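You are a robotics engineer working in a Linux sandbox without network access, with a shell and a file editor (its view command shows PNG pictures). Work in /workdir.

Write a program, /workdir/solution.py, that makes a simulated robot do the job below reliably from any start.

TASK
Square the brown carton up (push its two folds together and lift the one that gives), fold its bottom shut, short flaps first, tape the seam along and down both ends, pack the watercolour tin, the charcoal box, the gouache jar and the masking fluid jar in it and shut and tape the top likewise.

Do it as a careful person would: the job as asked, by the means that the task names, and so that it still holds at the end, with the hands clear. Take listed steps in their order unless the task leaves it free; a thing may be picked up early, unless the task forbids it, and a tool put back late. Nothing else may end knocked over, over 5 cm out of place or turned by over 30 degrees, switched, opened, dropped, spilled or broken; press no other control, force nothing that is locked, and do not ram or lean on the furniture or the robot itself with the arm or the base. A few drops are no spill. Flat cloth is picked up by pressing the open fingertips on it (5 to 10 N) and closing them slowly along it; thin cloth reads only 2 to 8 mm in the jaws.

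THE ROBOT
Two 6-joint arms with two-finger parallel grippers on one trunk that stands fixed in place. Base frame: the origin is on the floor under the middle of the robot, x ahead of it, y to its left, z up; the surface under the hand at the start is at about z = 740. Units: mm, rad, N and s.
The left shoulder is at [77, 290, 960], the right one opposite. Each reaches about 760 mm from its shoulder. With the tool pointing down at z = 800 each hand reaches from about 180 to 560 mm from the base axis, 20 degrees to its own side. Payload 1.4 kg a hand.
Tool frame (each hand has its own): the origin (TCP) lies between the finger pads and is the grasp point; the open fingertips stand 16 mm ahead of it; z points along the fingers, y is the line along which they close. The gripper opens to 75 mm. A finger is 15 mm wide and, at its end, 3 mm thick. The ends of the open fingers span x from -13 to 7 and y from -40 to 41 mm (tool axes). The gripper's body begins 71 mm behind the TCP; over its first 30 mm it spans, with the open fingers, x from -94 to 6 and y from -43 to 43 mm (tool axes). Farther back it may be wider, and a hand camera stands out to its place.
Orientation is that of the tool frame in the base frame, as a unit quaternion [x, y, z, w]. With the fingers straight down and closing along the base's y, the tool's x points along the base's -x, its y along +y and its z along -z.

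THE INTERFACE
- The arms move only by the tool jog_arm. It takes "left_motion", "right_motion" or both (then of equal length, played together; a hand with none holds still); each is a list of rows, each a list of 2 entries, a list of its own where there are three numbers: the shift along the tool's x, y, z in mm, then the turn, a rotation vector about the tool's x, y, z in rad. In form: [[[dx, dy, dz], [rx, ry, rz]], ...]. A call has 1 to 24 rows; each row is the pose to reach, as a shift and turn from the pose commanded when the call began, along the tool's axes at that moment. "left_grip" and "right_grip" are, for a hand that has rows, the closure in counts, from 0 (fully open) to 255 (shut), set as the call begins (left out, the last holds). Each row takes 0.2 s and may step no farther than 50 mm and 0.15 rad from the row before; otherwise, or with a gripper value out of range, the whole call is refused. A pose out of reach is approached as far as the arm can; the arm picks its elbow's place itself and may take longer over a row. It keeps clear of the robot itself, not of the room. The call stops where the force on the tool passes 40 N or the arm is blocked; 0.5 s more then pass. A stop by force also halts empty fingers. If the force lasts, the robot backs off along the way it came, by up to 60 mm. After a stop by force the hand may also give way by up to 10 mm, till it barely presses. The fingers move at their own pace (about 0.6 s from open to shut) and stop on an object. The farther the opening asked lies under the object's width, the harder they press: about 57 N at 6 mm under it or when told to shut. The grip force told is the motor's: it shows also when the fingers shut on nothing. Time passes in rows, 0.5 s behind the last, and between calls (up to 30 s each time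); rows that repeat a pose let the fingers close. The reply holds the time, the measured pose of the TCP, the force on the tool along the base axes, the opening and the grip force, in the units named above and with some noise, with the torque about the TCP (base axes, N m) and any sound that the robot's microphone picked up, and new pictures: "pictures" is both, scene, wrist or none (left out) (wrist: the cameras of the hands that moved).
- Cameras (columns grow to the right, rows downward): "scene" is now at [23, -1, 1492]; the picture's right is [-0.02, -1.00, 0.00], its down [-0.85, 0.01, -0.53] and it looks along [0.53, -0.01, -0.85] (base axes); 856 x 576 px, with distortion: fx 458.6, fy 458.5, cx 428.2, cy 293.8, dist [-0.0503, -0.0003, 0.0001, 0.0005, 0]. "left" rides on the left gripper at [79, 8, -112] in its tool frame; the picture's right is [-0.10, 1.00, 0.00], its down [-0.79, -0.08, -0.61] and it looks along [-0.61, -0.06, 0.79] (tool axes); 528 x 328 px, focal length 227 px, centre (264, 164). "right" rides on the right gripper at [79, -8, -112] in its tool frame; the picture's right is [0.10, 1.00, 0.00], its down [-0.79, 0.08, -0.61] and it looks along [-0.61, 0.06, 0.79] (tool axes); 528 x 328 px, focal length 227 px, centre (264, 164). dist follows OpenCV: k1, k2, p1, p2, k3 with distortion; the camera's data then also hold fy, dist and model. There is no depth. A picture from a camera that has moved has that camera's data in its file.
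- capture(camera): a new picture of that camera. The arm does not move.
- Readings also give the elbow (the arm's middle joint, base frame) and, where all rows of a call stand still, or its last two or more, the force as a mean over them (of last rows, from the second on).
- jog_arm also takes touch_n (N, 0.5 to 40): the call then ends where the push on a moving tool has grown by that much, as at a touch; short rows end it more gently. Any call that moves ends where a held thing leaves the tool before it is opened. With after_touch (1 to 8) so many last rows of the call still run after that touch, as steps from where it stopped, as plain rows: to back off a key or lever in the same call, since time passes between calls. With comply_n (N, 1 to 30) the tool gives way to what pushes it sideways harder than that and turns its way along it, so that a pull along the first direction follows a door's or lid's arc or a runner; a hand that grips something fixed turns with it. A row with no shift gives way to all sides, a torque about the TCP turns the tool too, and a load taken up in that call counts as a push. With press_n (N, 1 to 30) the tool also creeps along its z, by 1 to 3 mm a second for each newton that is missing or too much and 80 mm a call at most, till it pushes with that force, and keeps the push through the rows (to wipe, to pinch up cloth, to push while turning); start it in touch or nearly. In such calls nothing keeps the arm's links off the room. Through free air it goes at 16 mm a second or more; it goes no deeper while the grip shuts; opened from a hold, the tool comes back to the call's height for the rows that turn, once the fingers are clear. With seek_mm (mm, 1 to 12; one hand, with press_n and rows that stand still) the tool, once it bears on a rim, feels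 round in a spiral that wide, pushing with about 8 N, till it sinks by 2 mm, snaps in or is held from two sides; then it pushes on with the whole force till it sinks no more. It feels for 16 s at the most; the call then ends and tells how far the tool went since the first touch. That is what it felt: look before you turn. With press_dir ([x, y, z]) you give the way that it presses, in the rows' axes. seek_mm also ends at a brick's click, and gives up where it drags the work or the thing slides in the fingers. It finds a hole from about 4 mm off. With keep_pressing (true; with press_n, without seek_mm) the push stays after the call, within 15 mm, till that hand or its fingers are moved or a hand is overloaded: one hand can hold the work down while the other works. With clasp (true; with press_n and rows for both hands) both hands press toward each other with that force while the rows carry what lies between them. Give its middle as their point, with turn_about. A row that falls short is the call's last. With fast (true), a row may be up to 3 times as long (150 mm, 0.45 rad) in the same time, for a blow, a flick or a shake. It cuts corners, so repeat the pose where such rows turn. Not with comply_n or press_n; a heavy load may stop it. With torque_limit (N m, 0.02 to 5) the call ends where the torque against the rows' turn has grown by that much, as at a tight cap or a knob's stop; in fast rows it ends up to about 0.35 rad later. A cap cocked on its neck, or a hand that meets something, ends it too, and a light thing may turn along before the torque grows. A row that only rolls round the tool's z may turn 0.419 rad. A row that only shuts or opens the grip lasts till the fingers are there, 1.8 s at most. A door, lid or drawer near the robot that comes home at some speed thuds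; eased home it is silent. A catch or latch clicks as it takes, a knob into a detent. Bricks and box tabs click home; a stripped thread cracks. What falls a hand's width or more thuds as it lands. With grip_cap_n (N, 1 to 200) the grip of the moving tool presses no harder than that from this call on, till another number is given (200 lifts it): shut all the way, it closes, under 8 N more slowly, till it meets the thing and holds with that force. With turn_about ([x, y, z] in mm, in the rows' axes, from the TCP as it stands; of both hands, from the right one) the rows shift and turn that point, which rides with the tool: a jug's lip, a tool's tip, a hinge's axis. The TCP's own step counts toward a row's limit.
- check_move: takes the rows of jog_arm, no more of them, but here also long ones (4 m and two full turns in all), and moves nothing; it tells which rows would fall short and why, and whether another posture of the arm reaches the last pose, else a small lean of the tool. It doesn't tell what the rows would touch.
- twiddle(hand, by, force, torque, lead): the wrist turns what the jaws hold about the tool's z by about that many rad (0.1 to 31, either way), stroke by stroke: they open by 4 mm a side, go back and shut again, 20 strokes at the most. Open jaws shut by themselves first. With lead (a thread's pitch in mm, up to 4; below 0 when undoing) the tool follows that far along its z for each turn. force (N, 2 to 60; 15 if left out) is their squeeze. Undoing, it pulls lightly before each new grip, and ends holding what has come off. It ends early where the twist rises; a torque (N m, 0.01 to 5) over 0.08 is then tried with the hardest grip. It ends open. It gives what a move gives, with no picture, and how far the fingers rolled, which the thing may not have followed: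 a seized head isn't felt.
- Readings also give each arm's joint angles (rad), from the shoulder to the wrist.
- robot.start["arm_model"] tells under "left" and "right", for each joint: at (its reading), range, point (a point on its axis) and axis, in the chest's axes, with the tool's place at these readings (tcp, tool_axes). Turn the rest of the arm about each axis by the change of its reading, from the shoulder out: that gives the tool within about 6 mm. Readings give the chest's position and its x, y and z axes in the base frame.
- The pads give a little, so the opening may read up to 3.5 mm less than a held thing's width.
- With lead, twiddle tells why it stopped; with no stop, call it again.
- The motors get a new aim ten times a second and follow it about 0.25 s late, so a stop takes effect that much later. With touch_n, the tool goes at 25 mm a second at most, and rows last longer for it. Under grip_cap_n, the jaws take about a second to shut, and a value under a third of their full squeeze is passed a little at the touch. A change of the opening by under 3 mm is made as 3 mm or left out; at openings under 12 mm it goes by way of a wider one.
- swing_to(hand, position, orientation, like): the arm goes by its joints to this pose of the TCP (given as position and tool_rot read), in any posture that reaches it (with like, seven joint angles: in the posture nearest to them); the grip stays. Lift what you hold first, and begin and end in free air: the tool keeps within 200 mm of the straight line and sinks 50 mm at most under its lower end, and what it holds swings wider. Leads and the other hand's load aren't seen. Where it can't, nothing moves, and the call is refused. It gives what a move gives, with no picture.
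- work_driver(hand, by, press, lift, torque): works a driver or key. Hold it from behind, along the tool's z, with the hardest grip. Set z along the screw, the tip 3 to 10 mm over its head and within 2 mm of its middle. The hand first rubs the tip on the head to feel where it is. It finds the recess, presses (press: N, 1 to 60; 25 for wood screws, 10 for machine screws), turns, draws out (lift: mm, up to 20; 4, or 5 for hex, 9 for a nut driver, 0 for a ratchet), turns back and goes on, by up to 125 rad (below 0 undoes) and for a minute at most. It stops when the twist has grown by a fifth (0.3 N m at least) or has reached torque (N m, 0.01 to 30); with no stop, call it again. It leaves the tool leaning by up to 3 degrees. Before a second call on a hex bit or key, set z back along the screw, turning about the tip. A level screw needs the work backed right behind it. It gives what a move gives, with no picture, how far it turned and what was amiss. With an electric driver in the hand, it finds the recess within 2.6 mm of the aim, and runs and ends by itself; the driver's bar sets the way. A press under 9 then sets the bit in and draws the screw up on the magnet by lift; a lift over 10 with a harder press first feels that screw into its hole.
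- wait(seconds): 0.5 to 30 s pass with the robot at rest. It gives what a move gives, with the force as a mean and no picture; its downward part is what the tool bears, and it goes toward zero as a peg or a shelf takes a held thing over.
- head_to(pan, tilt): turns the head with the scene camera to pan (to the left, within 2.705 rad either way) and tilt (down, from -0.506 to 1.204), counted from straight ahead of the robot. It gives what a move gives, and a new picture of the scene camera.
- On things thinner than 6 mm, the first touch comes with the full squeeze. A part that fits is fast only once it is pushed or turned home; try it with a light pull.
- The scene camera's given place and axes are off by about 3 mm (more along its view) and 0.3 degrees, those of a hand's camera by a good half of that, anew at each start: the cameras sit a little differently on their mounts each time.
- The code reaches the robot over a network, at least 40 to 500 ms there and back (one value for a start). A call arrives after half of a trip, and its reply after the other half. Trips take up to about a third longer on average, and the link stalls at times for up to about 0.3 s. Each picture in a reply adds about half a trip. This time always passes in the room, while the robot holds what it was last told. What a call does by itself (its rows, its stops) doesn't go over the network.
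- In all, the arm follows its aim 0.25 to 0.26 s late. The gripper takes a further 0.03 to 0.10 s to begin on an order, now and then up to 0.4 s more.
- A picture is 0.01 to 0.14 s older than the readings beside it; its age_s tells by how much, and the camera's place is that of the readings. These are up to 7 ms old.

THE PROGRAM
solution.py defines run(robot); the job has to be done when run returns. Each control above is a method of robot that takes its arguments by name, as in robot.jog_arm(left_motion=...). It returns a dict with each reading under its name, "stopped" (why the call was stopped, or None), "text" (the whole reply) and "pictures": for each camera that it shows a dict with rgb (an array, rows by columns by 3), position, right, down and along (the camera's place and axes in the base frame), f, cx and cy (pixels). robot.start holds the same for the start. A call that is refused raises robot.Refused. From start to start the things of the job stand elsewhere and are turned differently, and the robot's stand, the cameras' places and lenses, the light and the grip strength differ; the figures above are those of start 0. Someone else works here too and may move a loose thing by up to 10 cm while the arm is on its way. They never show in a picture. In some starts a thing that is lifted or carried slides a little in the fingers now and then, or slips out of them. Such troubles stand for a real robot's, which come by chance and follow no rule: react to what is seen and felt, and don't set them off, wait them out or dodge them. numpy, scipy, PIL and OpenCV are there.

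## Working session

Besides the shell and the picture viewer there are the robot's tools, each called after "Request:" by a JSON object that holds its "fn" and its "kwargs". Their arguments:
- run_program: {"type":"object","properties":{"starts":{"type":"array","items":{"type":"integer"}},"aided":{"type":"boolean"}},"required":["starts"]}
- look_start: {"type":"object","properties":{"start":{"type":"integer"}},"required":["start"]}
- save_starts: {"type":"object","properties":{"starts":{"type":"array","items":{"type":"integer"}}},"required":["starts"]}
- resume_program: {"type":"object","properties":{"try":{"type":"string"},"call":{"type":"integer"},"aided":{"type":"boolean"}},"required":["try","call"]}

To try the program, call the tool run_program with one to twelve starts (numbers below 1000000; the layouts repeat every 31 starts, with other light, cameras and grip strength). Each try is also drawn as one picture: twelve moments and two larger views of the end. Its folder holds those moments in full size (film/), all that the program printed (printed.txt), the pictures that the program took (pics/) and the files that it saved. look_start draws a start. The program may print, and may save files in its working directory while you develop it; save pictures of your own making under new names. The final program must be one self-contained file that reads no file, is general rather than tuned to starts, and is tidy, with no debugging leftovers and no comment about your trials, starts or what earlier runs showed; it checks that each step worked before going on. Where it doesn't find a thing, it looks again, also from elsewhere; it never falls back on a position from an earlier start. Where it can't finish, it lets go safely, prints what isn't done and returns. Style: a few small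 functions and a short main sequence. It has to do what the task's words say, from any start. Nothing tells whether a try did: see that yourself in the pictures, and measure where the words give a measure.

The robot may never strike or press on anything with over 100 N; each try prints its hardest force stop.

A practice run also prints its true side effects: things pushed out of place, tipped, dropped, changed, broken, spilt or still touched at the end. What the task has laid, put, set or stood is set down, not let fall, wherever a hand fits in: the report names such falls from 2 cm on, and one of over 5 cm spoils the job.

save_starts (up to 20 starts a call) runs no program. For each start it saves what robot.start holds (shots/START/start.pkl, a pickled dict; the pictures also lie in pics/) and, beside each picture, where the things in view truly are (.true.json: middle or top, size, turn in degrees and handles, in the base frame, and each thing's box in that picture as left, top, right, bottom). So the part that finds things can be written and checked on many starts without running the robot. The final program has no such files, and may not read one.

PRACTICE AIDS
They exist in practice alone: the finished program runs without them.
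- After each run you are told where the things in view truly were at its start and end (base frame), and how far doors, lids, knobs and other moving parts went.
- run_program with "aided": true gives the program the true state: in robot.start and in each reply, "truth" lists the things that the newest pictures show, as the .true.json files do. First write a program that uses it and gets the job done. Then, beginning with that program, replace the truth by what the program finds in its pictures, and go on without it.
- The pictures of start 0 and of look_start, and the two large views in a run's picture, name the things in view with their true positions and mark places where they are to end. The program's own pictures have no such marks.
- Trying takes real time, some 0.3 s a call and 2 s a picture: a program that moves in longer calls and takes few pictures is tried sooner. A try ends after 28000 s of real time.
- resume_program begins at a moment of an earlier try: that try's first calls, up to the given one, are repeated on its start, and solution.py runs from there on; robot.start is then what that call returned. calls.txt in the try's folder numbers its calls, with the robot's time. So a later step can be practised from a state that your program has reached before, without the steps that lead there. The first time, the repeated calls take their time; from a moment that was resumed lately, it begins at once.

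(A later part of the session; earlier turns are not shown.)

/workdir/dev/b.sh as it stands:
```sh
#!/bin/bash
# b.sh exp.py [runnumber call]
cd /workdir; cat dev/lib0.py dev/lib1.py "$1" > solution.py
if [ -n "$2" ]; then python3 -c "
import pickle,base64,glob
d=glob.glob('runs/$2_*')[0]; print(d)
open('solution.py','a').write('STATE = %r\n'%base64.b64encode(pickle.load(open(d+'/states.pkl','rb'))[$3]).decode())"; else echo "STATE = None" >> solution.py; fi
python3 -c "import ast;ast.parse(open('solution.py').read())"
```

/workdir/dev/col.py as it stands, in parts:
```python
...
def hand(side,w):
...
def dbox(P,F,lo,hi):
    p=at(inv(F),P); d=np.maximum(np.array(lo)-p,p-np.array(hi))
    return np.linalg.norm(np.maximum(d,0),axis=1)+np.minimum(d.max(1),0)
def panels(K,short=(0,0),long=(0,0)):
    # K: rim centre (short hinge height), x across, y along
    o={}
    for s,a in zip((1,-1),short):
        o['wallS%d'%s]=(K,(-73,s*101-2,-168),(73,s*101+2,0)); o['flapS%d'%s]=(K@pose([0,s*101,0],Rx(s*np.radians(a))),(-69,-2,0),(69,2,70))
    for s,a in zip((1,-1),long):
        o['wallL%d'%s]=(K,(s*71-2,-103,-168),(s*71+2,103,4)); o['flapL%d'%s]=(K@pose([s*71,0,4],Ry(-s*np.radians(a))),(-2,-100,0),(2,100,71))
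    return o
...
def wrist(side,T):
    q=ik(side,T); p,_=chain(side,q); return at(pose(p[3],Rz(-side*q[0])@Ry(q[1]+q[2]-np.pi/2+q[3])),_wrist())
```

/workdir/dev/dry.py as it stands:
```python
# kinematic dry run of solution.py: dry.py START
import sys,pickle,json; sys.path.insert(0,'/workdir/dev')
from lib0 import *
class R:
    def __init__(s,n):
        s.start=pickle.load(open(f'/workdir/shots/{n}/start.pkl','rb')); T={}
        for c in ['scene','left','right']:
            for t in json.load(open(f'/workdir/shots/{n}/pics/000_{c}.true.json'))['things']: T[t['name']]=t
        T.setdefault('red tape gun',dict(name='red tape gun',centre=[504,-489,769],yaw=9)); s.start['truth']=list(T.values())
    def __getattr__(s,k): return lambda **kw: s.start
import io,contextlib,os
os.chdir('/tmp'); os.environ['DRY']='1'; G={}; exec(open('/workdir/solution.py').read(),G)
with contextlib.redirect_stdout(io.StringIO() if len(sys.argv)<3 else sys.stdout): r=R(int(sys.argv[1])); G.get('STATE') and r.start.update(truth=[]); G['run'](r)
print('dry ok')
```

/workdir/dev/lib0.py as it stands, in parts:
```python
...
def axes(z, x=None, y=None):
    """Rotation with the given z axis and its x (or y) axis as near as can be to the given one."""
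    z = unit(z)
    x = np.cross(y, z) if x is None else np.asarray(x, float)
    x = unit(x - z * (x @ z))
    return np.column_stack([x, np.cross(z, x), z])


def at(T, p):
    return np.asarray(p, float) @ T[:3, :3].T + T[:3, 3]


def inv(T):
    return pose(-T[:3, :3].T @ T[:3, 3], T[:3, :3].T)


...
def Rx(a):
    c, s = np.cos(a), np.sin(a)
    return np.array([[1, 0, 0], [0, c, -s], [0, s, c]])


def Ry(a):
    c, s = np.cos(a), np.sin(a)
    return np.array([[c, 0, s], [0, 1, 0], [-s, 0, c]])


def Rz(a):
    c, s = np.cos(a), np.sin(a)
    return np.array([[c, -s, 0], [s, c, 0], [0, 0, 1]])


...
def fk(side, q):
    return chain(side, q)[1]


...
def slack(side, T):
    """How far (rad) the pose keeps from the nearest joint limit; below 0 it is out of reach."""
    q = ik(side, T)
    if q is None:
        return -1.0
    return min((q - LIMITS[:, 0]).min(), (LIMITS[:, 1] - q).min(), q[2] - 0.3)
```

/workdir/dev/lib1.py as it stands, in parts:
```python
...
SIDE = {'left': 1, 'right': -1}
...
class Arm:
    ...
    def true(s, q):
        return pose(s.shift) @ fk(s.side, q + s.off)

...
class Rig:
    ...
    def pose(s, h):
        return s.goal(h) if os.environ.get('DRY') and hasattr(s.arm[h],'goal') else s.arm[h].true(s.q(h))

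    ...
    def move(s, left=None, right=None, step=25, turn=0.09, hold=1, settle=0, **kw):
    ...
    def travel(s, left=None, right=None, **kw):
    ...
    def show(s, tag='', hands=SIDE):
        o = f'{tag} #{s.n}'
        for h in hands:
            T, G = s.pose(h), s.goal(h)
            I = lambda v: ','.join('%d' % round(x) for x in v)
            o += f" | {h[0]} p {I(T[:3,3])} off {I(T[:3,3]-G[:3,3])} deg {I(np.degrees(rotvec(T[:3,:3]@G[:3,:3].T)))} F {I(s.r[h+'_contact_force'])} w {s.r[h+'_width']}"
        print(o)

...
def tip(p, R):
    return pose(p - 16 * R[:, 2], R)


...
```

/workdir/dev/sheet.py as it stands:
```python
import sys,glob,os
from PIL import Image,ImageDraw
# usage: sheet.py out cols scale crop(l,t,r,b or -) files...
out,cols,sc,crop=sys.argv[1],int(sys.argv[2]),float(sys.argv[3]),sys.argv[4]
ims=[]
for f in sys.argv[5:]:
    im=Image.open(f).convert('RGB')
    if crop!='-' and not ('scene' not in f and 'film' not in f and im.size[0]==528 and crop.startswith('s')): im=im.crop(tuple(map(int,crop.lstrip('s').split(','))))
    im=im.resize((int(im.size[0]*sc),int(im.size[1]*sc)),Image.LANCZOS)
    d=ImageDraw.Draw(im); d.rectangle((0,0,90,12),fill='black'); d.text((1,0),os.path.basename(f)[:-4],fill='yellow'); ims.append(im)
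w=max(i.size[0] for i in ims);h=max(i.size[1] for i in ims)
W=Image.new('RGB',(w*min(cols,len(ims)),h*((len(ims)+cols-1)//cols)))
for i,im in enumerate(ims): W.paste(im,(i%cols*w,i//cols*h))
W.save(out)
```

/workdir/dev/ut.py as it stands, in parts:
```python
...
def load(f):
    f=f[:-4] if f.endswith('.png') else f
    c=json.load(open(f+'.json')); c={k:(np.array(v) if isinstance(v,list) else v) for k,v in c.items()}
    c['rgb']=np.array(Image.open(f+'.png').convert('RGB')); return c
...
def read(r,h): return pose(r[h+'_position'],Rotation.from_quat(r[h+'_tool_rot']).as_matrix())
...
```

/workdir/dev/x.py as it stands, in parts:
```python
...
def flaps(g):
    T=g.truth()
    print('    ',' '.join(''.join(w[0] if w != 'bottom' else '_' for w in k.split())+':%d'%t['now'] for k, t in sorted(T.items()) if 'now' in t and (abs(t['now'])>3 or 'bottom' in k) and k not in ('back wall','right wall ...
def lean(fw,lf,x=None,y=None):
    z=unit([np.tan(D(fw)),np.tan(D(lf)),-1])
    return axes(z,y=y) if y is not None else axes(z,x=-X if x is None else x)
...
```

View /workdir/dev/a.png

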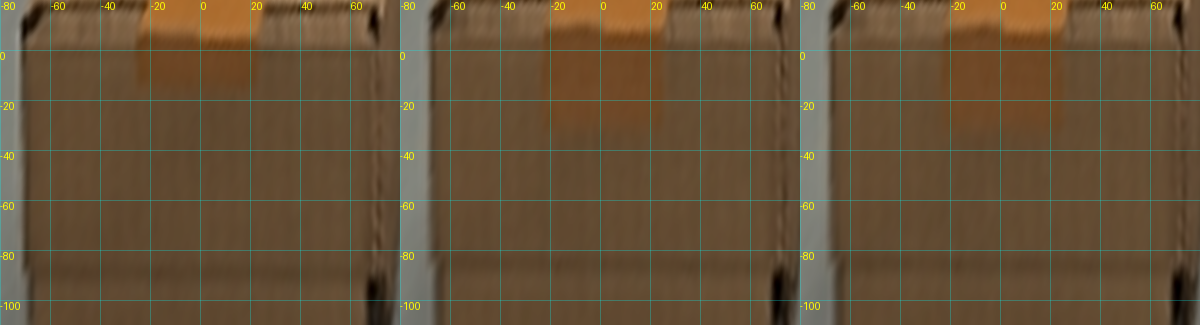

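```bash
cd /workdir/dev
cat > s15.py <<'E'
from col import *
D=np.radians; X,Y=np.eye(3)[:2]
K=pose([400,-60,843],Rz(D(10)))
for sh in (-30,-40,-50):
  pan=panels(K,(sh,sh))
  for name,w,hgt,us in (('tin',50,22,(-15,0,15)),('char',36,26,(-15,0,15)),('jar',45,42,(55,65,72))):
    for u in us:
      o=[]
      for v,tl in ((0,0),(25,12),(30,16),(35,18),(35,22),(40,22)):
        R=Rx(D(tl))@axes([0,0,-1],x=Y) if 0 else Ry(D(-tl))@axes([0,0,-1],x=Y)
        zt=hgt+3  # tcp above the item's bottom
        bottom=np.array([v,u,748+2-843+w/2*np.sin(D(tl))])
        T=K@pose(bottom-R[:,2]*zt,R)
        P=np.vstack([at(T,hand(1,w+8)),wrist(1,T)])
        c={k:dbox(P,*b).min() for k,b in pan.items()}; k=min(c,key=c.get)
        o.append('%d/%d:%d %s'%(v,tl,c[k],k[:1]+k[4:]))
      print(sh,name,u,'sl %.2f'%slack(1,T),*o,sep='  ')
E
python3 s15.py
```

```text
Traceback (most recent call last):
  File "/workdir/dev/s15.py", line 14, in <module>
    P=np.vstack([at(T,hand(1,w+8)),wrist(1,T)])
                                   ~~~~~^^^^^
  File "/workdir/dev/col.py", line 55, in wrist
    q=ik(side,T); p,_=chain(side,q); return at(pose(p[3],Rz(-side*q[0])@Ry(q[1]+q[2]-np.pi/2+q[3])),_wrist())
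                      ~~~~~^^^^^^^^
  File "/workdir/dev/lib0.py", line 72, in chain
    R = Rz(-side * q[0])
                   ~^^^
TypeError: 'NoneType' object is not subscriptable
```

```bash
cd /workdir/dev; cat > e36.py <<'E'

def main(g):
    K=pose([373,-78,843],Rz(D(-1)))
    def P(an,r=55,o=4,tl=10,dz=0):
        c,s=np.cos(D(an)),np.sin(D(an))
        return {h:K@tip(np.array([-5,sd*(101+r*s-o*c),r*c+o*s+dz]),lean(15,-sd*tl)) for h,sd in SIDE.items()}
    g.travel(**P(0,55,22,10,50),left_grip=255,right_grip=255); g.move(**P(0,55,22),settle=1,pictures='scene'); flaps(g)
    for an,f in ((0,0),(15,2),(30,3),(50,4),(70,4),(90,4),(105,4)):
        for h,sd in SIDE.items(): g.arm[h].push=(f*np.array([0,sd*np.cos(D(an)),-np.sin(D(an))]),np.array([0,0,14.]))
        g.move(**P(an),step=12,pictures='scene'); g.show(an); flaps(g)
    for h in SIDE: g.arm[h].push=None
    g.move(**P(60),step=15); g.move(**P(20,70,10),step=20); g.move(**P(20,70,10,10,40),pictures='scene'); flaps(g)
E
cat g0.py e36.py > x.py; ./b.sh dev/x.py 053 230; python3 dry.py 1 v | grep -E "ERR|ok|Err" | cut -c1-300
```

```text
runs/053_start1
dry ok
```

Request:
{"fn": "resume_program", "kwargs": {"try": "053_start1", "call": 230, "aided": true}}

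```text
start 1: the program ran to its end; ended at 459 s after 13 calls; force stops 0; side effects: none; picture: runs/062_start1/film.png
truly, at the start (base frame, mm): brown carton middle [402.0, -53.0, 742.0], turned -97.0 degrees; watercolour tin middle [436.0, 133.0, 751.0], turned 90.0 degrees; brown carton inside top [358.0, -48.0, 813.0], turned -97.0 degrees; charcoal box middle [624.0, 222.0, 753.0], turned 26.0 degrees; gouache jar middle [421.0, 218.0, 761.0], turned 131.0 degrees; masking fluid jar middle [577.0, 105.0, 761.0], turned -72.0 degrees; brown carton back bottom flap middle [300.0, -182.0, 751.0], turned to 0.0 degrees (shut 90.0, open 0.0); brown carton front bottom flap middle [317.0, -43.0, 742.0], turned to 0.0 degrees (shut 90.0, open 0.0); brown carton left bottom flap middle [324.0, -14.0, 748.0], turned to 0.0 degrees (shut 90.0, open 0.0); brown carton back wall middle [386.0, -192.0, 751.0], turned to 178.0 degrees (shut 90.0, open 0.0); brown carton left wall middle [406.0, -23.0, 748.0], turned to 2.0 degrees (shut 90.0, open 0.0); brown carton left top flap middle [488.0, -33.0, 748.0], turned to 0.0 degrees (shut 90.0, open 0.0); brown carton back top flap middle [472.0, -202.0, 751.0], turned to 0.0 degrees (shut 90.0, open 0.0); brown carton front top flap middle [488.0, -63.0, 742.0], turned to 0.0 degrees (shut 90.0, open 0.0)
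truly, at the end (base frame, mm): brown carton middle [442.0, -82.0, 792.0], turned -93.0 degrees; watercolour tin middle [437.0, 135.0, 751.0], turned 90.0 degrees; brown carton inside top [370.0, -78.0, 748.0], turned -93.0 degrees; charcoal box middle [624.0, 222.0, 753.0], turned 26.0 degrees; gouache jar middle [421.0, 218.0, 761.0], turned 131.0 degrees; brown carton left top flap middle [376.0, 50.0, 861.0], turned to -52.3 degrees (shut 90.0, open 0.0); brown carton right top flap middle [365.0, -210.0, 861.0], turned to -51.7 degrees (shut 90.0, open 0.0); brown carton back top flap middle [299.0, -79.0, 879.0], turned to 1.3 degrees (shut 90.0, open 0.0); brown carton front top flap middle [442.0, -82.0, 879.0], turned to 0.0 degrees (shut 90.0, open 0.0); brown carton left wall middle [375.0, 22.0, 793.0], turned to 88.3 degrees (shut 90.0, open 0.0); brown carton right wall middle [365.0, -182.0, 793.0], turned to 88.3 degrees (shut 90.0, open 0.0); brown carton back wall middle [298.0, -79.0, 793.0], turned to 91.7 degrees (shut 90.0, open 0.0); brown carton left bottom flap middle [374.0, -14.0, 746.0], turned to 89.8 degrees (shut 90.0, open 0.0); brown carton right bottom flap middle [366.0, -146.0, 746.0], turned to 89.8 degrees (shut 90.0, open 0.0); brown carton back bottom flap middle [334.0, -80.0, 742.0], turned to 89.8 degrees (shut 90.0, open 0.0); brown carton front bottom flap middle [406.0, -80.0, 742.0], turned to 90.1 degrees (shut 90.0, open 0.0)
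truly, parts that move: brown carton back bottom flap turns from 90 (shut) to 0 (open) degrees: 0 at the start, 0 to 90.1 on the way, 89.8 at the end; brown carton front bottom flap turns from 90 (shut) to 0 (open) degrees: 0 at the start, 0 to 90.3 on the way, 90.1 at the end; brown carton left bottom flap turns from 90 (shut) to 0 (open) degrees: 0 at the start, 0 to 89.9 on the way, 89.8 at the end; brown carton back wall turns from 90 (shut) to 0 (open) degrees: 178 at the start, 91.6 to 178 on the way, 91.7 at the end; brown carton left wall turns from 90 (shut) to 0 (open) degrees: 2 at the start, 2 to 88.4 on the way, 88.3 at the end; brown carton left top flap turns from 90 (shut) to 0 (open) degrees: 0 at the start, -101.5 to 1.5 on the way, -52.3 at the end; brown carton back top flap turns from 90 (shut) to 0 (open) degrees: 0 at the start, 0 to 1.5 on the way, 1.3 at the end; brown carton front top flap turns from 90 (shut) to 0 (open) degrees: 0 at the start, 0 to 0 on the way, 0 at the end
     b_f:89 f_f:90 l_f:89 lw:88 r_f:89 [None, None] 90 []
0 #234 | l p 367,19,914 off 1,-2,1 deg 0,0,0 F 1,-2,1 w 0.0 | r p 365,-176,917 off 3,1,4 deg 0,-1,0 F 2,1,-1 w 0.0
     b_f:89 f_f:90 l_f:89 lw:88 r_f:89 [None, None] 90 []
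15 #235 | l p 367,32,912 off 1,-4,0 deg 0,0,0 F 2,-4,1 w 0.0 | r p 364,-191,916 off 2,1,3 deg 0,-1,0 F 3,4,1 w 0.0
     b_f:89 f_f:90 l_f:89 ltf:-10 lw:88 r_f:89 rtf:-9 [None, None] 90 []
30 #236 | l p 367,45,909 off 1,-5,1 deg -1,0,0 F 2,-5,3 w 0.0 | r p 364,-203,913 off 3,2,5 deg 1,-2,0 F 1,4,3 w 0.0
     b_f:89 f_f:90 l_f:89 ltf:-20 lw:88 r_f:89 rtf:-20 [None, None] 90 []
50 #237 | l p 367,63,897 off 1,-2,1 deg -1,0,0 F 2,-4,2 w 0.0 | r p 363,-219,901 off 2,2,4 deg 0,-2,0 F 0,3,4 w 0.0
     b_f:89 f_f:90 l_f:89 ltf:-42 lw:88 r_f:89 rtf:-37 [None, None] 90 []
70 #238 | l p 367,73,883 off 0,-3,2 deg -1,0,0 F 1,-4,3 w 0.0 | r p 362,-231,879 off 0,1,-2 deg 0,0,0 F 0,2,4 w 0.0
     b_f:89 f_f:90 l_f:89 ltf:-60 lw:88 r_f:89 rtf:-63 [None, None] 90 []
90 #239 | l p 366,79,858 off 0,-2,-4 deg 0,1,0 F 0,-1,4 w 0.0 | r p 361,-236,861 off 0,1,-2 deg 0,0,0 F 1,1,4 w 0.0
     b_f:89 f_f:90 l_f:89 ltf:-87 lw:88 r_f:89 rtf:-85 [None, None] 90 []
105 #240 | l p 366,77,846 off -1,-3,-2 deg 0,1,0 F 0,0,3 w 0.0 | r p 361,-234,846 off 0,1,-2 deg 0,0,0 F 1,0,4 w 0.0
     b_f:89 f_f:90 l_f:89 ltf:-101 lw:88 r_f:89 rtf:-100 [None, None] 90 []
     b_f:89 f_f:90 l_f:89 ltf:-52 lw:88 r_f:89 rtf:-51 [None, None] 90 []
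```

```bash
cd /workdir/dev; sed -i 's/K=pose(\[400,-60,843\],Rz(D(10)))/K=pose([370,10,843],Rz(D(10)))/' s15.py; python3 s15.py | sed -n '1,18p'
```

```text
-30  tin  -15  sl 0.90  0/0:-1 fS-1  25/12:-1 fS-1  30/16:-1 fS-1  35/18:-1 fS-1  35/22:-1 fS-1  40/22:-1 fS-1
-30  tin  0  sl 0.95  0/0:5 fL1  25/12:5 wS-1  30/16:5 wS-1  35/18:5 wS-1  35/22:5 wS-1  40/22:2 wL1
-30  tin  15  sl 0.99  0/0:0 fL1  25/12:3 fS1  30/16:2 fS1  35/18:2 fS1  35/22:1 fS1  40/22:1 fS1
-30  char  -15  sl 0.90  0/0:-1 fS-1  25/12:-1 fS-1  30/16:-1 fS-1  35/18:-1 fS-1  35/22:-1 fS-1  40/22:-1 fS-1
-30  char  0  sl 0.95  0/0:7 fS-1  25/12:5 wS-1  30/16:5 wS-1  35/18:5 wS-1  35/22:4 fL-1  40/22:5 wS-1
-30  char  15  sl 0.99  0/0:1 fL1  25/12:4 fS1  30/16:3 fS1  35/18:3 fS1  35/22:2 fS1  40/22:2 fS1
-30  jar  55  sl 1.05  0/0:0 fS1  25/12:0 fS1  30/16:0 fS1  35/18:0 fS1  35/22:-1 fS1  40/22:-1 fS1
-30  jar  65  sl 1.08  0/0:4 fS1  25/12:4 fS1  30/16:4 fS1  35/18:4 fS1  35/22:2 fS1  40/22:2 fS1
-30  jar  72  sl 1.09  0/0:3 fS1  25/12:4 fS1  30/16:4 fS1  35/18:3 fS1  35/22:1 fS1  40/22:1 fS1
-40  tin  -15  sl 0.90  0/0:-1 fS-1  25/12:-1 fS-1  30/16:-1 fS-1  35/18:-1 fS-1  35/22:-1 fS-1  40/22:-1 fS-1
-40  tin  0  sl 0.95  0/0:5 fL1  25/12:5 wS-1  30/16:5 wS-1  35/18:5 wS-1  35/22:5 wS-1  40/22:2 wL1
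-40  tin  15  sl 0.99  0/0:0 fL1  25/12:8 fL1  30/16:9 fL1  35/18:6 wL1  35/22:5 fL-1  40/22:2 wL1
-40  char  -15  sl 0.90  0/0:-1 fS-1  25/12:-1 fS-1  30/16:-1 fS-1  35/18:-1 fS-1  35/22:-1 fS-1  40/22:-1 fS-1
-40  char  0  sl 0.95  0/0:7 fL1  25/12:5 wS-1  30/16:5 wS-1  35/18:5 wS-1  35/22:4 fL-1  40/22:5 wS-1
-40  char  15  sl 0.99  0/0:1 fL1  25/12:12 fS1  30/16:11 fS1  35/18:10 fS1  35/22:4 fL-1  40/22:8 fL-1
-40  jar  55  sl 1.05  0/0:4 fS1  25/12:4 fS1  30/16:3 fS1  35/18:2 fS1  35/22:0 fS1  40/22:0 fS1
-40  jar  65  sl 1.08  0/0:4 fS1  25/12:4 fS1  30/16:3 fS1  35/18:2 fS1  35/22:0 fS1  40/22:0 fS1
-40  jar  72  sl 1.09  0/0:6 fS1  25/12:6 fS1  30/16:5 fS1  35/18:4 fS1  35/22:2 fS1  40/22:2 fS1
```

```bash
cd /workdir/dev
rm -f a.png; python3 sheet.py a.png 6 0.42 150,60,856,500 $(for i in $(seq 0 29); do echo ../shots/$i/pics/000_scene.png; done); python3 - <<'E'
import json,numpy as np
for n in range(31):
    T={}
    for c in ['scene','left','right']:
        for t in json.load(open(f'/workdir/shots/{n}/pics/000_{c}.true.json'))['things']: T[t['name']]=t
    f=lambda k:('%4d,%4d,%4d'%(*T[k]['centre'][:2],T[k]['yaw']) if k in T else '-').ljust(14)
    print('%2d'%n,*[f(k) for k in ('brown carton','watercolour tin','charcoal box')],*[f(k)[:9] for k in ('gouache jar','masking fluid jar')],f('red tape gun'),f('carton leaflet'),sep='|')
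E
```

```text
 0|-             | 321,  81,-179| 435, 134, 112| 561,  47| 572, 207|-             |-             
 1| 402, -53, -97| 436, 133,  90| 624, 222,  26| 421, 218| 577, 105|-             |-             
 2| 382,-178, -80| 353, 107,-101| 234, 125,-160| 441,   2| 558, 134|-             | 669,-222, -88
 3| 334,-238, -86| 335, -62, -63| 326,  83, 130| 553,  99| 517, -80|-             | 686,-213, -96
 4| 482,-230, -90| 411,   2, 138| 556, -67,  43| 544, 108| 659, -42|-             |-             
 5| 383,-264, -80| 323,  24,  91| 575,  43,-178| 368, -81| 270, -90| 445,-637,   3| 712,-334, -95
 6| 454,-159, -89| 308,  27, -91| 456, 169,  58| 461,   6| 666,  88| 561,-521,   2| 707,-201, -87
 7|-             | 401, -51, -63| 334,  54, 101| 620,  69| 539,  11|-             |-             
 8|-             | 426, -52, -84| 491,  69,-146| 673, -51| 639,  26|-             |-             
 9| 527,-119,-112| 431, 147,-105| 539, 268,  90| 560, 110| 566, 188| 475,-470,  10|-             
10| 395,-116, -74| 441,  97,-102| 318, 196,  33| 550,  72| 614, 151|-             |-             
11| 475, -89, -92| 730, 126, 151| 436,  66, -84| 687, -66| 565, 178| 553,-535,  26|-             
12| 411,-171, -92| 381,  26,-131| 267, 147,  56| 531,  53| 541, 134|-             |-             
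13|-             | 296, -10,  78| 373,  98,-140| 426, -14| 534,  46| 416,-566,  10| 716,-250, -90
14|-             | 433,  68,-154| 562, -16,  86| 547, 183| 469, 185|-             |-             
15| 409,-216, -78| 237, -94, -13| 342,  39,-131| 430, -64| 493,  40| 461,-617,  -3| 727,-287,-106
16| 496,-183, -72| 490, -14,  95| 480, 101,-146| 584,  68| 687, 111|-             |-             
17| 369,-176, -98| 335,  19,  -8| 338, 126, -88| 551,  -5| 501,  92| 483,-509,  15|-             
18|-             | 519,  40, 143| 413,  44,   3| 636,  61| 615, 139|-             |-             
19|-             | 357,  89, 148| 297, 224,-111| 463, 161| 540, 230| 408,-454,   0| 738,-195, -80
20| 432,-230, -90| 477, -48,  78| 352,  55,  -1| 583,-108| 314, -47|-             |-             
21|-             | 463,  86,-104| 330,  95,  14| 623,  57| 468, 174| 486,-451,  28|-             
22|-             | 430, -40, 110| 424,  65,  76| 679, -34| 593, -72|-             |-             
23| 518,-160,-109| 421,  26,-104| 434, 170, -88| 537,  68| 549, 199|-             |-             
24| 436,-149, -75| 519,  96, -38| 362,  94, -24| 458, 201| 695,  24|-             |-             
25| 396,-163, -75| 325, 141, -78| 499,  56, 106| 550, 205| 625, 161|-             | 696,-210, -94
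26|-             | 426, 112,  55| 302, 169,-164| 584, 148| 407, 220| 444,-459,   1|-             
27|-             | 401, 261,  52| 662, 229, -99| 543, 241| 499, 330|-             |-             
28|-             | 405, 167,-110| 283, 213,-156| 521,  62| 554, 147|-             | 698,-127, -96
29| 424,-136, -55| 379,  74, -19| 500,  85, -69| 505, 186| 422, 186|-             |-             
30| 552,-204,-106| 428,  28,  -4| 635,  84, 107| 531, 120| 642, -19|-             |-             
```

View /workdir/dev/a.png

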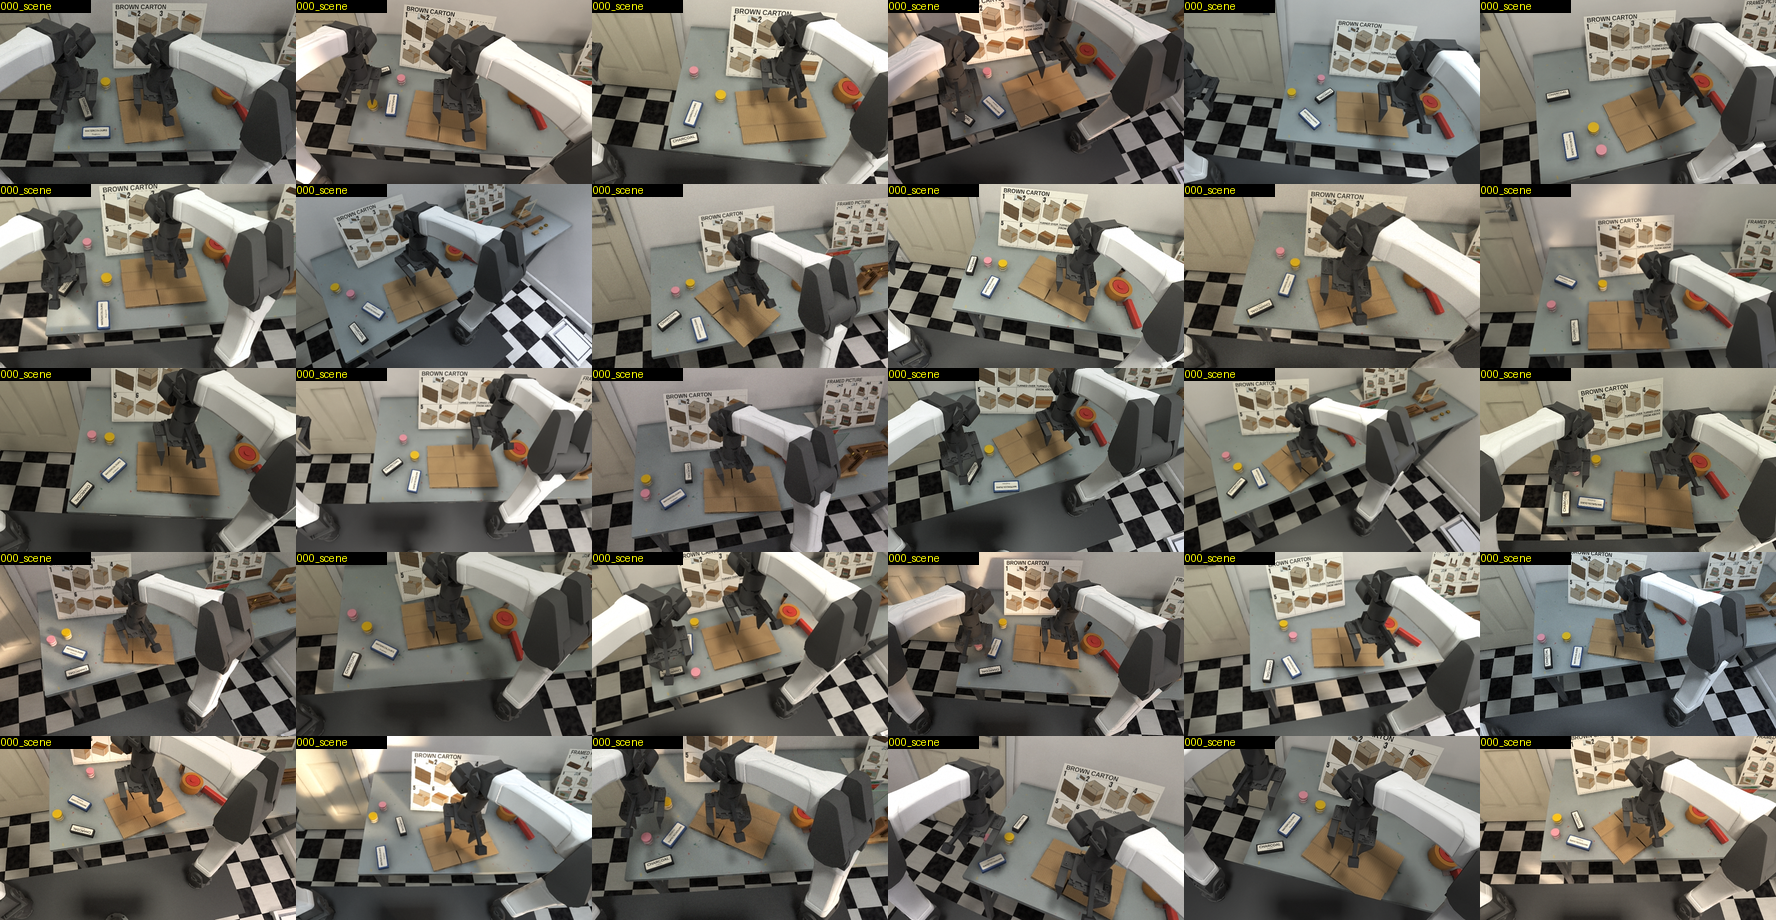

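```bash
cd /workdir/dev
cat cal.py | head -60; python3 -c "
import pickle
for n in (0,3,7,16,27):
    s=pickle.load(open('/workdir/shots/%d/start.pkl'%n,'rb')); print(n,s['head pan, tilt'],s['left_position'],s['right_position'],{k:(v if k!='rgb' else v.shape) for k,v in s['pictures']['scene'].items()})
print({k:(v if k!='rgb' else v.shape) for k,v in s['pictures']['left'].items()})
"
```

```text
import sys; sys.path.insert(0,'/workdir/dev')
from ut import *
from scipy.optimize import least_squares
from scipy.ndimage import map_coordinates
run=sys.argv[1]
L=pickle.load(open(f'{run}/log.pkl','rb'))
t=[x for x in [x for l in L for x in l[2].get('truth',[])] if x['name']=='brown carton inside'][0]
pv=[x for x in [x for l in L for x in l[2].get('truth',[])] if x['name']=='brown carton back wall'][0]; lw=[x for x in [x for l in L for x in l[2].get('truth',[])] if x['name']=='brown carton left wall'][0]
a=unit((np.array(lw['centre'])-pv['pivot'])*[1,1,0]); b=np.cross(a,UP)
O=np.array([*t['top'][:2],740.])+45*b; F=pose(O,np.c_[a,b,UP])
segs=[((100,-116,7.5),(100,116,7.5),(1,0,0)),((-240,-120,12.5),(-240,120,12.5),(-1,0,0))]
for s in(-1,1): segs+=[((-238,121*s,12.5),(-43,121*s,12.5),(0,s,0)),((-34,117*s,11.5),(96,117*s,7.5),(0,s,0))]
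P=[];N=[]
for p,q,n in segs:
    for u in np.linspace(0.04,0.96,25): P.append(np.array(p)*(1-u)+np.array(q)*u);N.append(n)
P=at(F,P);N=np.array(N)@F[:3,:3].T
def cam(c,x):
    R=Rotation.from_rotvec(x[3:]/300).as_matrix(); d=dict(c); d['position']=c['position']+x[:3]
    for k in('right','down','along'): d[k]=R@c[k]
    return d
res=[];ims=[]
for h in SIDE:
  fs=sorted(glob.glob(f'{run}/pics/*_{h}.png'))[1:]
  rs=[(r,cmd) for n,kw,r,cmd in L if kw.get('pictures') and h+'_motion' in kw]
  for f,(r,cmd) in zip(fs,rs):
    c=load(f); im=cv2.GaussianBlur(c['rgb'].astype(np.float32),(0,0),0.8)
    br=(im[...,0]-im[...,2]); x=np.zeros(6); V=im.mean(2)
    for rad in (30,20,12,6,4,3):
        d=cam(c,x); ok=(P-d['position'])@d['along']>40
        uv=project(d,P); tt=project(d,P+np.cross(N,UP))-uv; n=np.c_[-tt[:,1],tt[:,0]]; n/=np.linalg.norm(n,axis=1)[:,None]
        n*=np.sign(((project(d,P+N)-uv)*n).sum(1))[:,None]
        s=np.arange(-rad,rad+.01,.25); S=uv[:,None]+n[:,None]*s[None,:,None]
        g=lambda I,S: map_coordinates(I,[S[...,1]-.5,S[...,0]-.5],order=1,cval=np.nan)
        e=g(br,S-n[:,None])-g(br,S+n[:,None]); out=g(V,S+n[:,None]*8)
        e=np.where(out>70,e,0); e=np.nan_to_num(e)
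        k=e.argmax(1); ok&=e.max(1)>15; Q=uv+n*s[k][:,None]
        if ok.sum()<20: break
        fn=lambda x: np.r_[((project(cam(c,x),P[ok])-Q[ok])*n[ok]).sum(1),x/30]
        o=least_squares(fn,x,loss='soft_l1' if rad>10 else 'cauchy',f_scale=max(rad/8,.6)); x=o.x
    if ok.sum()<45: continue
    rms=np.median(abs(o.fun[:-6])); d=cam(c,x)
    C0=pose(c['position'],np.c_[c['right'],c['down'],c['along']]);C1=pose(d['position'],np.c_[d['right'],d['down'],d['along']])
    T=read(r,h); T1=C1@inv(C0)@T
    q=np.delete(r[h+'_joint angles'],2); dq=ik(SIDE[h],T1)-q
    c.pop("rgb"); gd=abs(o.fun[:-6])<1.2; res.append((h,q,T,T1,c,P[ok][gd],Q[ok][gd],n[ok][gd],r,f))
    print(h[0],ok.sum(),'%.2f'%rms,'tcp',np.round(T1[:3,3]-T[:3,3]).astype(int),'rot(tool)',np.round(np.degrees(rotvec(T[:3,:3].T@T1[:3,:3])),1),'dq',np.round(dq*1000).astype(int),'q',np.round(q,1))
pickle.dump(res,open(run+'/cal.pkl','wb'))
0 [-0.016, 1.012] [308.5, 120.0, 985.1] [310.6, -116.5, 951.5] {'position': array([ 2.300e+01, -1.000e+00,  1.492e+03]), 'right': array([-0.0152, -0.9999,  0.    ]), 'down': array([-0.8476,  0.0129, -0.5305]), 'along': array([ 0.5304, -0.008 , -0.8477]), 'f': 458.6, 'cx': 428.2, 'cy': 293.8, 'fy': 458.5, 'dist': array([-0.0503, -0.0003,  0.0001,  0.0005,  0.    ]), 'model': 'radial', 'age_s': 0.031, 'rgb': (576, 856, 3)}
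3 [-0.297, 1.108] [270.9, 30.3, 952.1] [289.0, -268.3, 1001.1] {'position': array([  13.8,  -18.2, 1485.6]), 'right': array([-0.2917, -0.9565,  0.    ]), 'down': array([-0.856 ,  0.2611, -0.4461]), 'along': array([ 0.4267, -0.1301, -0.895 ]), 'f': 420.9, 'cx': 428.2, 'cy': 293.8, 'fy': 420.7, 'dist': array([-0.0503, -0.0003,  0.0001,  0.0005,  0.    ]), 'model': 'radial', 'age_s': 0.041, 'rgb': (576, 856, 3)}
7 [-0.557, 0.965] [298.2, 399.1, 948.8] [297.6, -260.5, 996.7] {'position': array([  14.9,  -38. , 1495.3]), 'right': array([-0.5291, -0.8486,  0.    ]), 'down': array([-0.6974,  0.4348, -0.5697]), 'along': array([ 0.4834, -0.3014, -0.8219]), 'f': 386.5, 'cx': 428.2, 'cy': 293.8, 'fy': 386.4, 'dist': array([-0.0503, -0.0003,  0.0001,  0.0005,  0.    ]), 'model': 'radial', 'age_s': 0.03, 'rgb': (576, 856, 3)}
16 [-0.426, 0.979] [283.3, 431.0, 950.7] [329.3, -215.8, 950.9] {'position': array([  18.5,  -29.3, 1494.2]), 'right': array([-0.4139, -0.9103,  0.    ]), 'down': array([-0.756 ,  0.3437, -0.5571]), 'along': array([ 0.5072, -0.2306, -0.8304]), 'f': 398.9, 'cx': 428.2, 'cy': 293.8, 'fy': 398.7, 'dist': array([-0.0503, -0.0003,  0.0001,  0.0005,  0.    ]), 'model': 'radial', 'age_s': 0.033, 'rgb': (576, 856, 3)}
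27 [0.414, 0.892] [302.5, 256.9, 999.7] [262.9, -60.9, 994.3] {'position': array([  23.5,   30.5, 1500.6]), 'right': array([ 0.4024, -0.9155,  0.    ]), 'down': array([-0.7129, -0.3133, -0.6273]), 'along': array([ 0.5743,  0.2524, -0.7787]), 'f': 473.9, 'cx': 428.2, 'cy': 293.8, 'fy': 473.8, 'dist': array([-0.0503, -0.0003,  0.0001,  0.0005,  0.    ]), 'model': 'radial', 'age_s': 0.042, 'rgb': (576, 856, 3)}
{'position': array([ 224. ,  263.8, 1111.3]), 'right': array([0.1042, 0.9945, 0.0119]), 'down': array([ 0.7858, -0.0897,  0.612 ]), 'along': array([ 0.6097, -0.0544, -0.7908]), 'f': 227.1, 'cx': 264.0, 'cy': 164.0, 'age_s': 0.053, 'rgb': (328, 528, 3)}
```

```bash
cd /workdir/dev; python3 - <<'E'
from ut import *
import collections
o=[]
for n in range(31):
    s=pickle.load(open('/workdir/shots/%d/start.pkl'%n,'rb'))
    T={}
    for c in ['scene','left','right']:
        for t in json.load(open(f'/workdir/shots/{n}/pics/000_{c}.true.json'))['things']: T[t['name']]=t
    e=[np.abs(fk(sd,np.delete(s[h+'_joint angles'],2))[:3,3]-s[h+'_position']).max() for h,sd in SIDE.items()]
    cams=[inv(read(s,h))@pose(s['pictures'][h]['position'],np.c_[s['pictures'][h]['right'],s['pictures'][h]['down'],s['pictures'][h]['along']]) for h in SIDE]
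    if n%4==0: print(n,s['chest position'],np.round(e,1),T['gouache jar']['foot_top_z'],T['watercolour tin']['size'],T['charcoal box']['size'],T['gouache jar']['size'],T['masking fluid jar']['size'],s['pictures']['left']['f'],s['pictures']['right']['f'],cams[0][:3,3],cams[0][:3,2],T.get('carton leaflet',{}).get('size'))
    o.append((tuple(np.round(s['chest position'])),tuple(T['gouache jar']['foot_top_z']),tuple(T['watercolour tin']['size']),tuple(T['charcoal box']['size']),tuple(T['gouache jar']['size']),tuple(T['masking fluid jar']['size']),tuple(T.get('brown carton back wall',{}).get('size',()))))
for i in range(7): print(collections.Counter(x[i] for x in o))
print({k:v for k,v in T['brown carton back wall'].items()})
E
cat e5.py e6.py
```

```text
0 [0.2, 0.0, 959.9] [0.3 0.2] [740.0, 782.0] [50.0, 115.0, 22.0] [36.0, 110.0, 26.0] [45.0, 45.0, 42.0] [41.0, 41.0, 42.0] 227.1 227.1 [  78.76    7.6  -111.72] [-0.61 -0.06  0.79] None
4 [0.1, 0.0, 960.0] [0.5 0.2] [740.0, 782.0] [50.0, 115.0, 22.0] [36.0, 110.0, 26.0] [45.0, 45.0, 42.0] [41.0, 41.0, 42.0] 227.1 227.1 [  78.84    7.97 -111.62] [-0.61 -0.06  0.79] None
8 [-0.0, 0.2, 960.2] [0.3 0.4] [740.0, 782.0] [50.0, 115.0, 22.0] [36.0, 110.0, 26.0] [45.0, 45.0, 42.0] [41.0, 41.0, 42.0] 227.1 227.1 [  78.84    8.11 -111.76] [-0.61 -0.06  0.79] None
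12 [0.1, 0.0, 960.0] [0.2 0.1] [740.0, 782.0] [50.0, 115.0, 22.0] [36.0, 110.0, 26.0] [45.0, 45.0, 42.0] [41.0, 41.0, 42.0] 227.1 227.1 [  78.97    7.34 -111.24] [-0.61 -0.06  0.79] None
16 [-0.0, -0.0, 960.0] [0.3 0.4] [740.0, 782.0] [50.0, 115.0, 22.0] [36.0, 110.0, 26.0] [45.0, 45.0, 42.0] [41.0, 41.0, 42.0] 227.1 227.1 [  78.64    8.08 -111.1 ] [-0.61 -0.06  0.79] None
20 [-0.1, -0.1, 959.9] [0.3 0.2] [740.0, 782.0] [50.0, 115.0, 22.0] [36.0, 110.0, 26.0] [45.0, 45.0, 42.0] [41.0, 41.0, 42.0] 227.1 227.1 [  79.29    7.84 -111.4 ] [-0.61 -0.06  0.79] None
24 [-0.0, 0.1, 960.2] [0.2 0.3] [740.0, 782.0] [50.0, 115.0, 22.0] [36.0, 110.0, 26.0] [45.0, 45.0, 42.0] [41.0, 41.0, 42.0] 227.1 227.1 [  78.87    8.09 -111.25] [-0.61 -0.06  0.79] None
28 [0.2, 0.0, 960.1] [0.3 0.3] [740.0, 782.0] [50.0, 115.0, 22.0] [36.0, 110.0, 26.0] [45.0, 45.0, 42.0] [41.0, 41.0, 42.0] 227.1 227.1 [  79.46    7.88 -111.44] [-0.61 -0.06  0.79] [420.0, 193.0, 265.0]
Counter({(np.float64(0.0), np.float64(0.0), np.float64(960.0)): 31})
Counter({(740.0, 782.0): 31})
Counter({(50.0, 115.0, 22.0): 31})
Counter({(36.0, 110.0, 26.0): 31})
Counter({(45.0, 45.0, 42.0): 31})
Counter({(41.0, 41.0, 42.0): 31})
Counter({(): 31})
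{'name': 'brown carton back wall', 'centre': [513.0, -339.0, 751.0], 'moves': 'turns', 'axis': [-0.96, 0.27, 0.0], 'pivot': [486.0, -435.0, 749.0], 'now': 178.0, 'shut_open': [90.0, 0.0], 'box': [136, 130, 259, 205]}

def main(g):
    for name,(tl,tr,zl,zr) in dict(V1=(16,16,3,4),V2=(35,0,3,4),V3=(55,55,3,8),V4=(16,40,3,9)).items():
        t = g.things['inside']
        yaw=np.radians(t['yaw']); a=-np.array([np.cos(yaw),np.sin(yaw),0]); b=np.array([-np.sin(yaw),np.cos(yaw),0])
        O=np.array([*t['top'][:2],740.])+45*b
        def tilt(al,be): return axes(a*np.tan(np.radians(al))+b*np.tan(np.radians(be))-UP,y=a)
        RL,RR=tilt(-tl,0),tilt(tr,0)
        g.move(left=tip(O+110*a+80*UP,RL),right=tip(O-252*a+80*UP,RR),left_grip=255,right_grip=255)
        g.move(left=tip(O+110*a+zl*UP,RL),right=tip(O-252*a+zr*UP,RR),step=15,settle=1)
        g.move(left=tip(O+102*a+zl*UP,RL),right=tip(O-242*a+zr*UP,RR),step=5); g.show(name)
        for F in (5,10,15,20,25,30):
            g.arm['left'].push=(-F*a,np.array([0,0,14.])); g.arm['right'].push=(F*a,np.array([0,0,14.]))
            g.move(left=g.goal('left'),right=g.goal('right'),**({'pictures':'scene'} if F%10==0 else {}))
            if F%10==0:
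                g.show(F); g.angles()
                if g.things['left wall']['now']>4: return
        g.move(right=pose(10*UP)@g.goal('right'),pictures='scene',step=5); g.show('lift'); g.angles()
        if g.things['left wall']['now']>4: return
        for F in (20,10,0):
            g.arm['left'].push=(-F*a,np.array([0,0,14.])); g.arm['right'].push=(F*a,np.array([0,0,14.]))
            g.move(left=g.goal('left'),right=g.goal('right'),hold=0)
        g.move(left=[tip(O+112*a+zl*UP,RL),tip(O+112*a+80*UP,RL)],right=[tip(O-262*a+zr*UP,RR),tip(O-262*a+80*UP,RR)],pictures='scene')

def main(g):
    t = g.things['inside']
    yaw=np.radians(t['yaw']); a=-np.array([np.cos(yaw),np.sin(yaw),0]); b=np.array([-np.sin(yaw),np.cos(yaw),0])
    O=np.array([*t['top'][:2],740.])+45*b
    def tilt(al,be): return axes(a*np.tan(np.radians(al))+b*np.tan(np.radians(be))-UP,y=a)
    RR=g.goal('right')[:3,:3]; pl=at(g.goal('left'),[0,0,16])
    def push(F): 
        for h in SIDE: g.arm[h].push=(-SIDE[h]*F*a,np.array([0,0,14.]))
    B=O-100*a+3*UP
    def arc(an,r=141,o=0):
        c,s=np.cos(D(an)),np.sin(D(an)); return B+r*(-c*a+s*UP)+o*(-s*a-c*UP)
    for an,F,r,o,tl in ((14,15,141,0,16),(25,6,141,0,16),(40,3,141,0,20),(60,2,141,1,28),(80,1,138,3,35),(95,1,135,4,45),(110,1,130,4,55)):
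        push(F)
        g.move(left=tip(pl,tilt(-tl,0)),right=tip(arc(an,r,o),RR),step=10,pictures='scene'); g.show(an); g.angles()
    push(0)
    g.move(right=tip(arc(70,150,20),RR),step=20,hold=3,pictures='scene'); g.angles()
    g.call('wait',seconds=5); g.call('capture',camera='scene'); g.angles()
```

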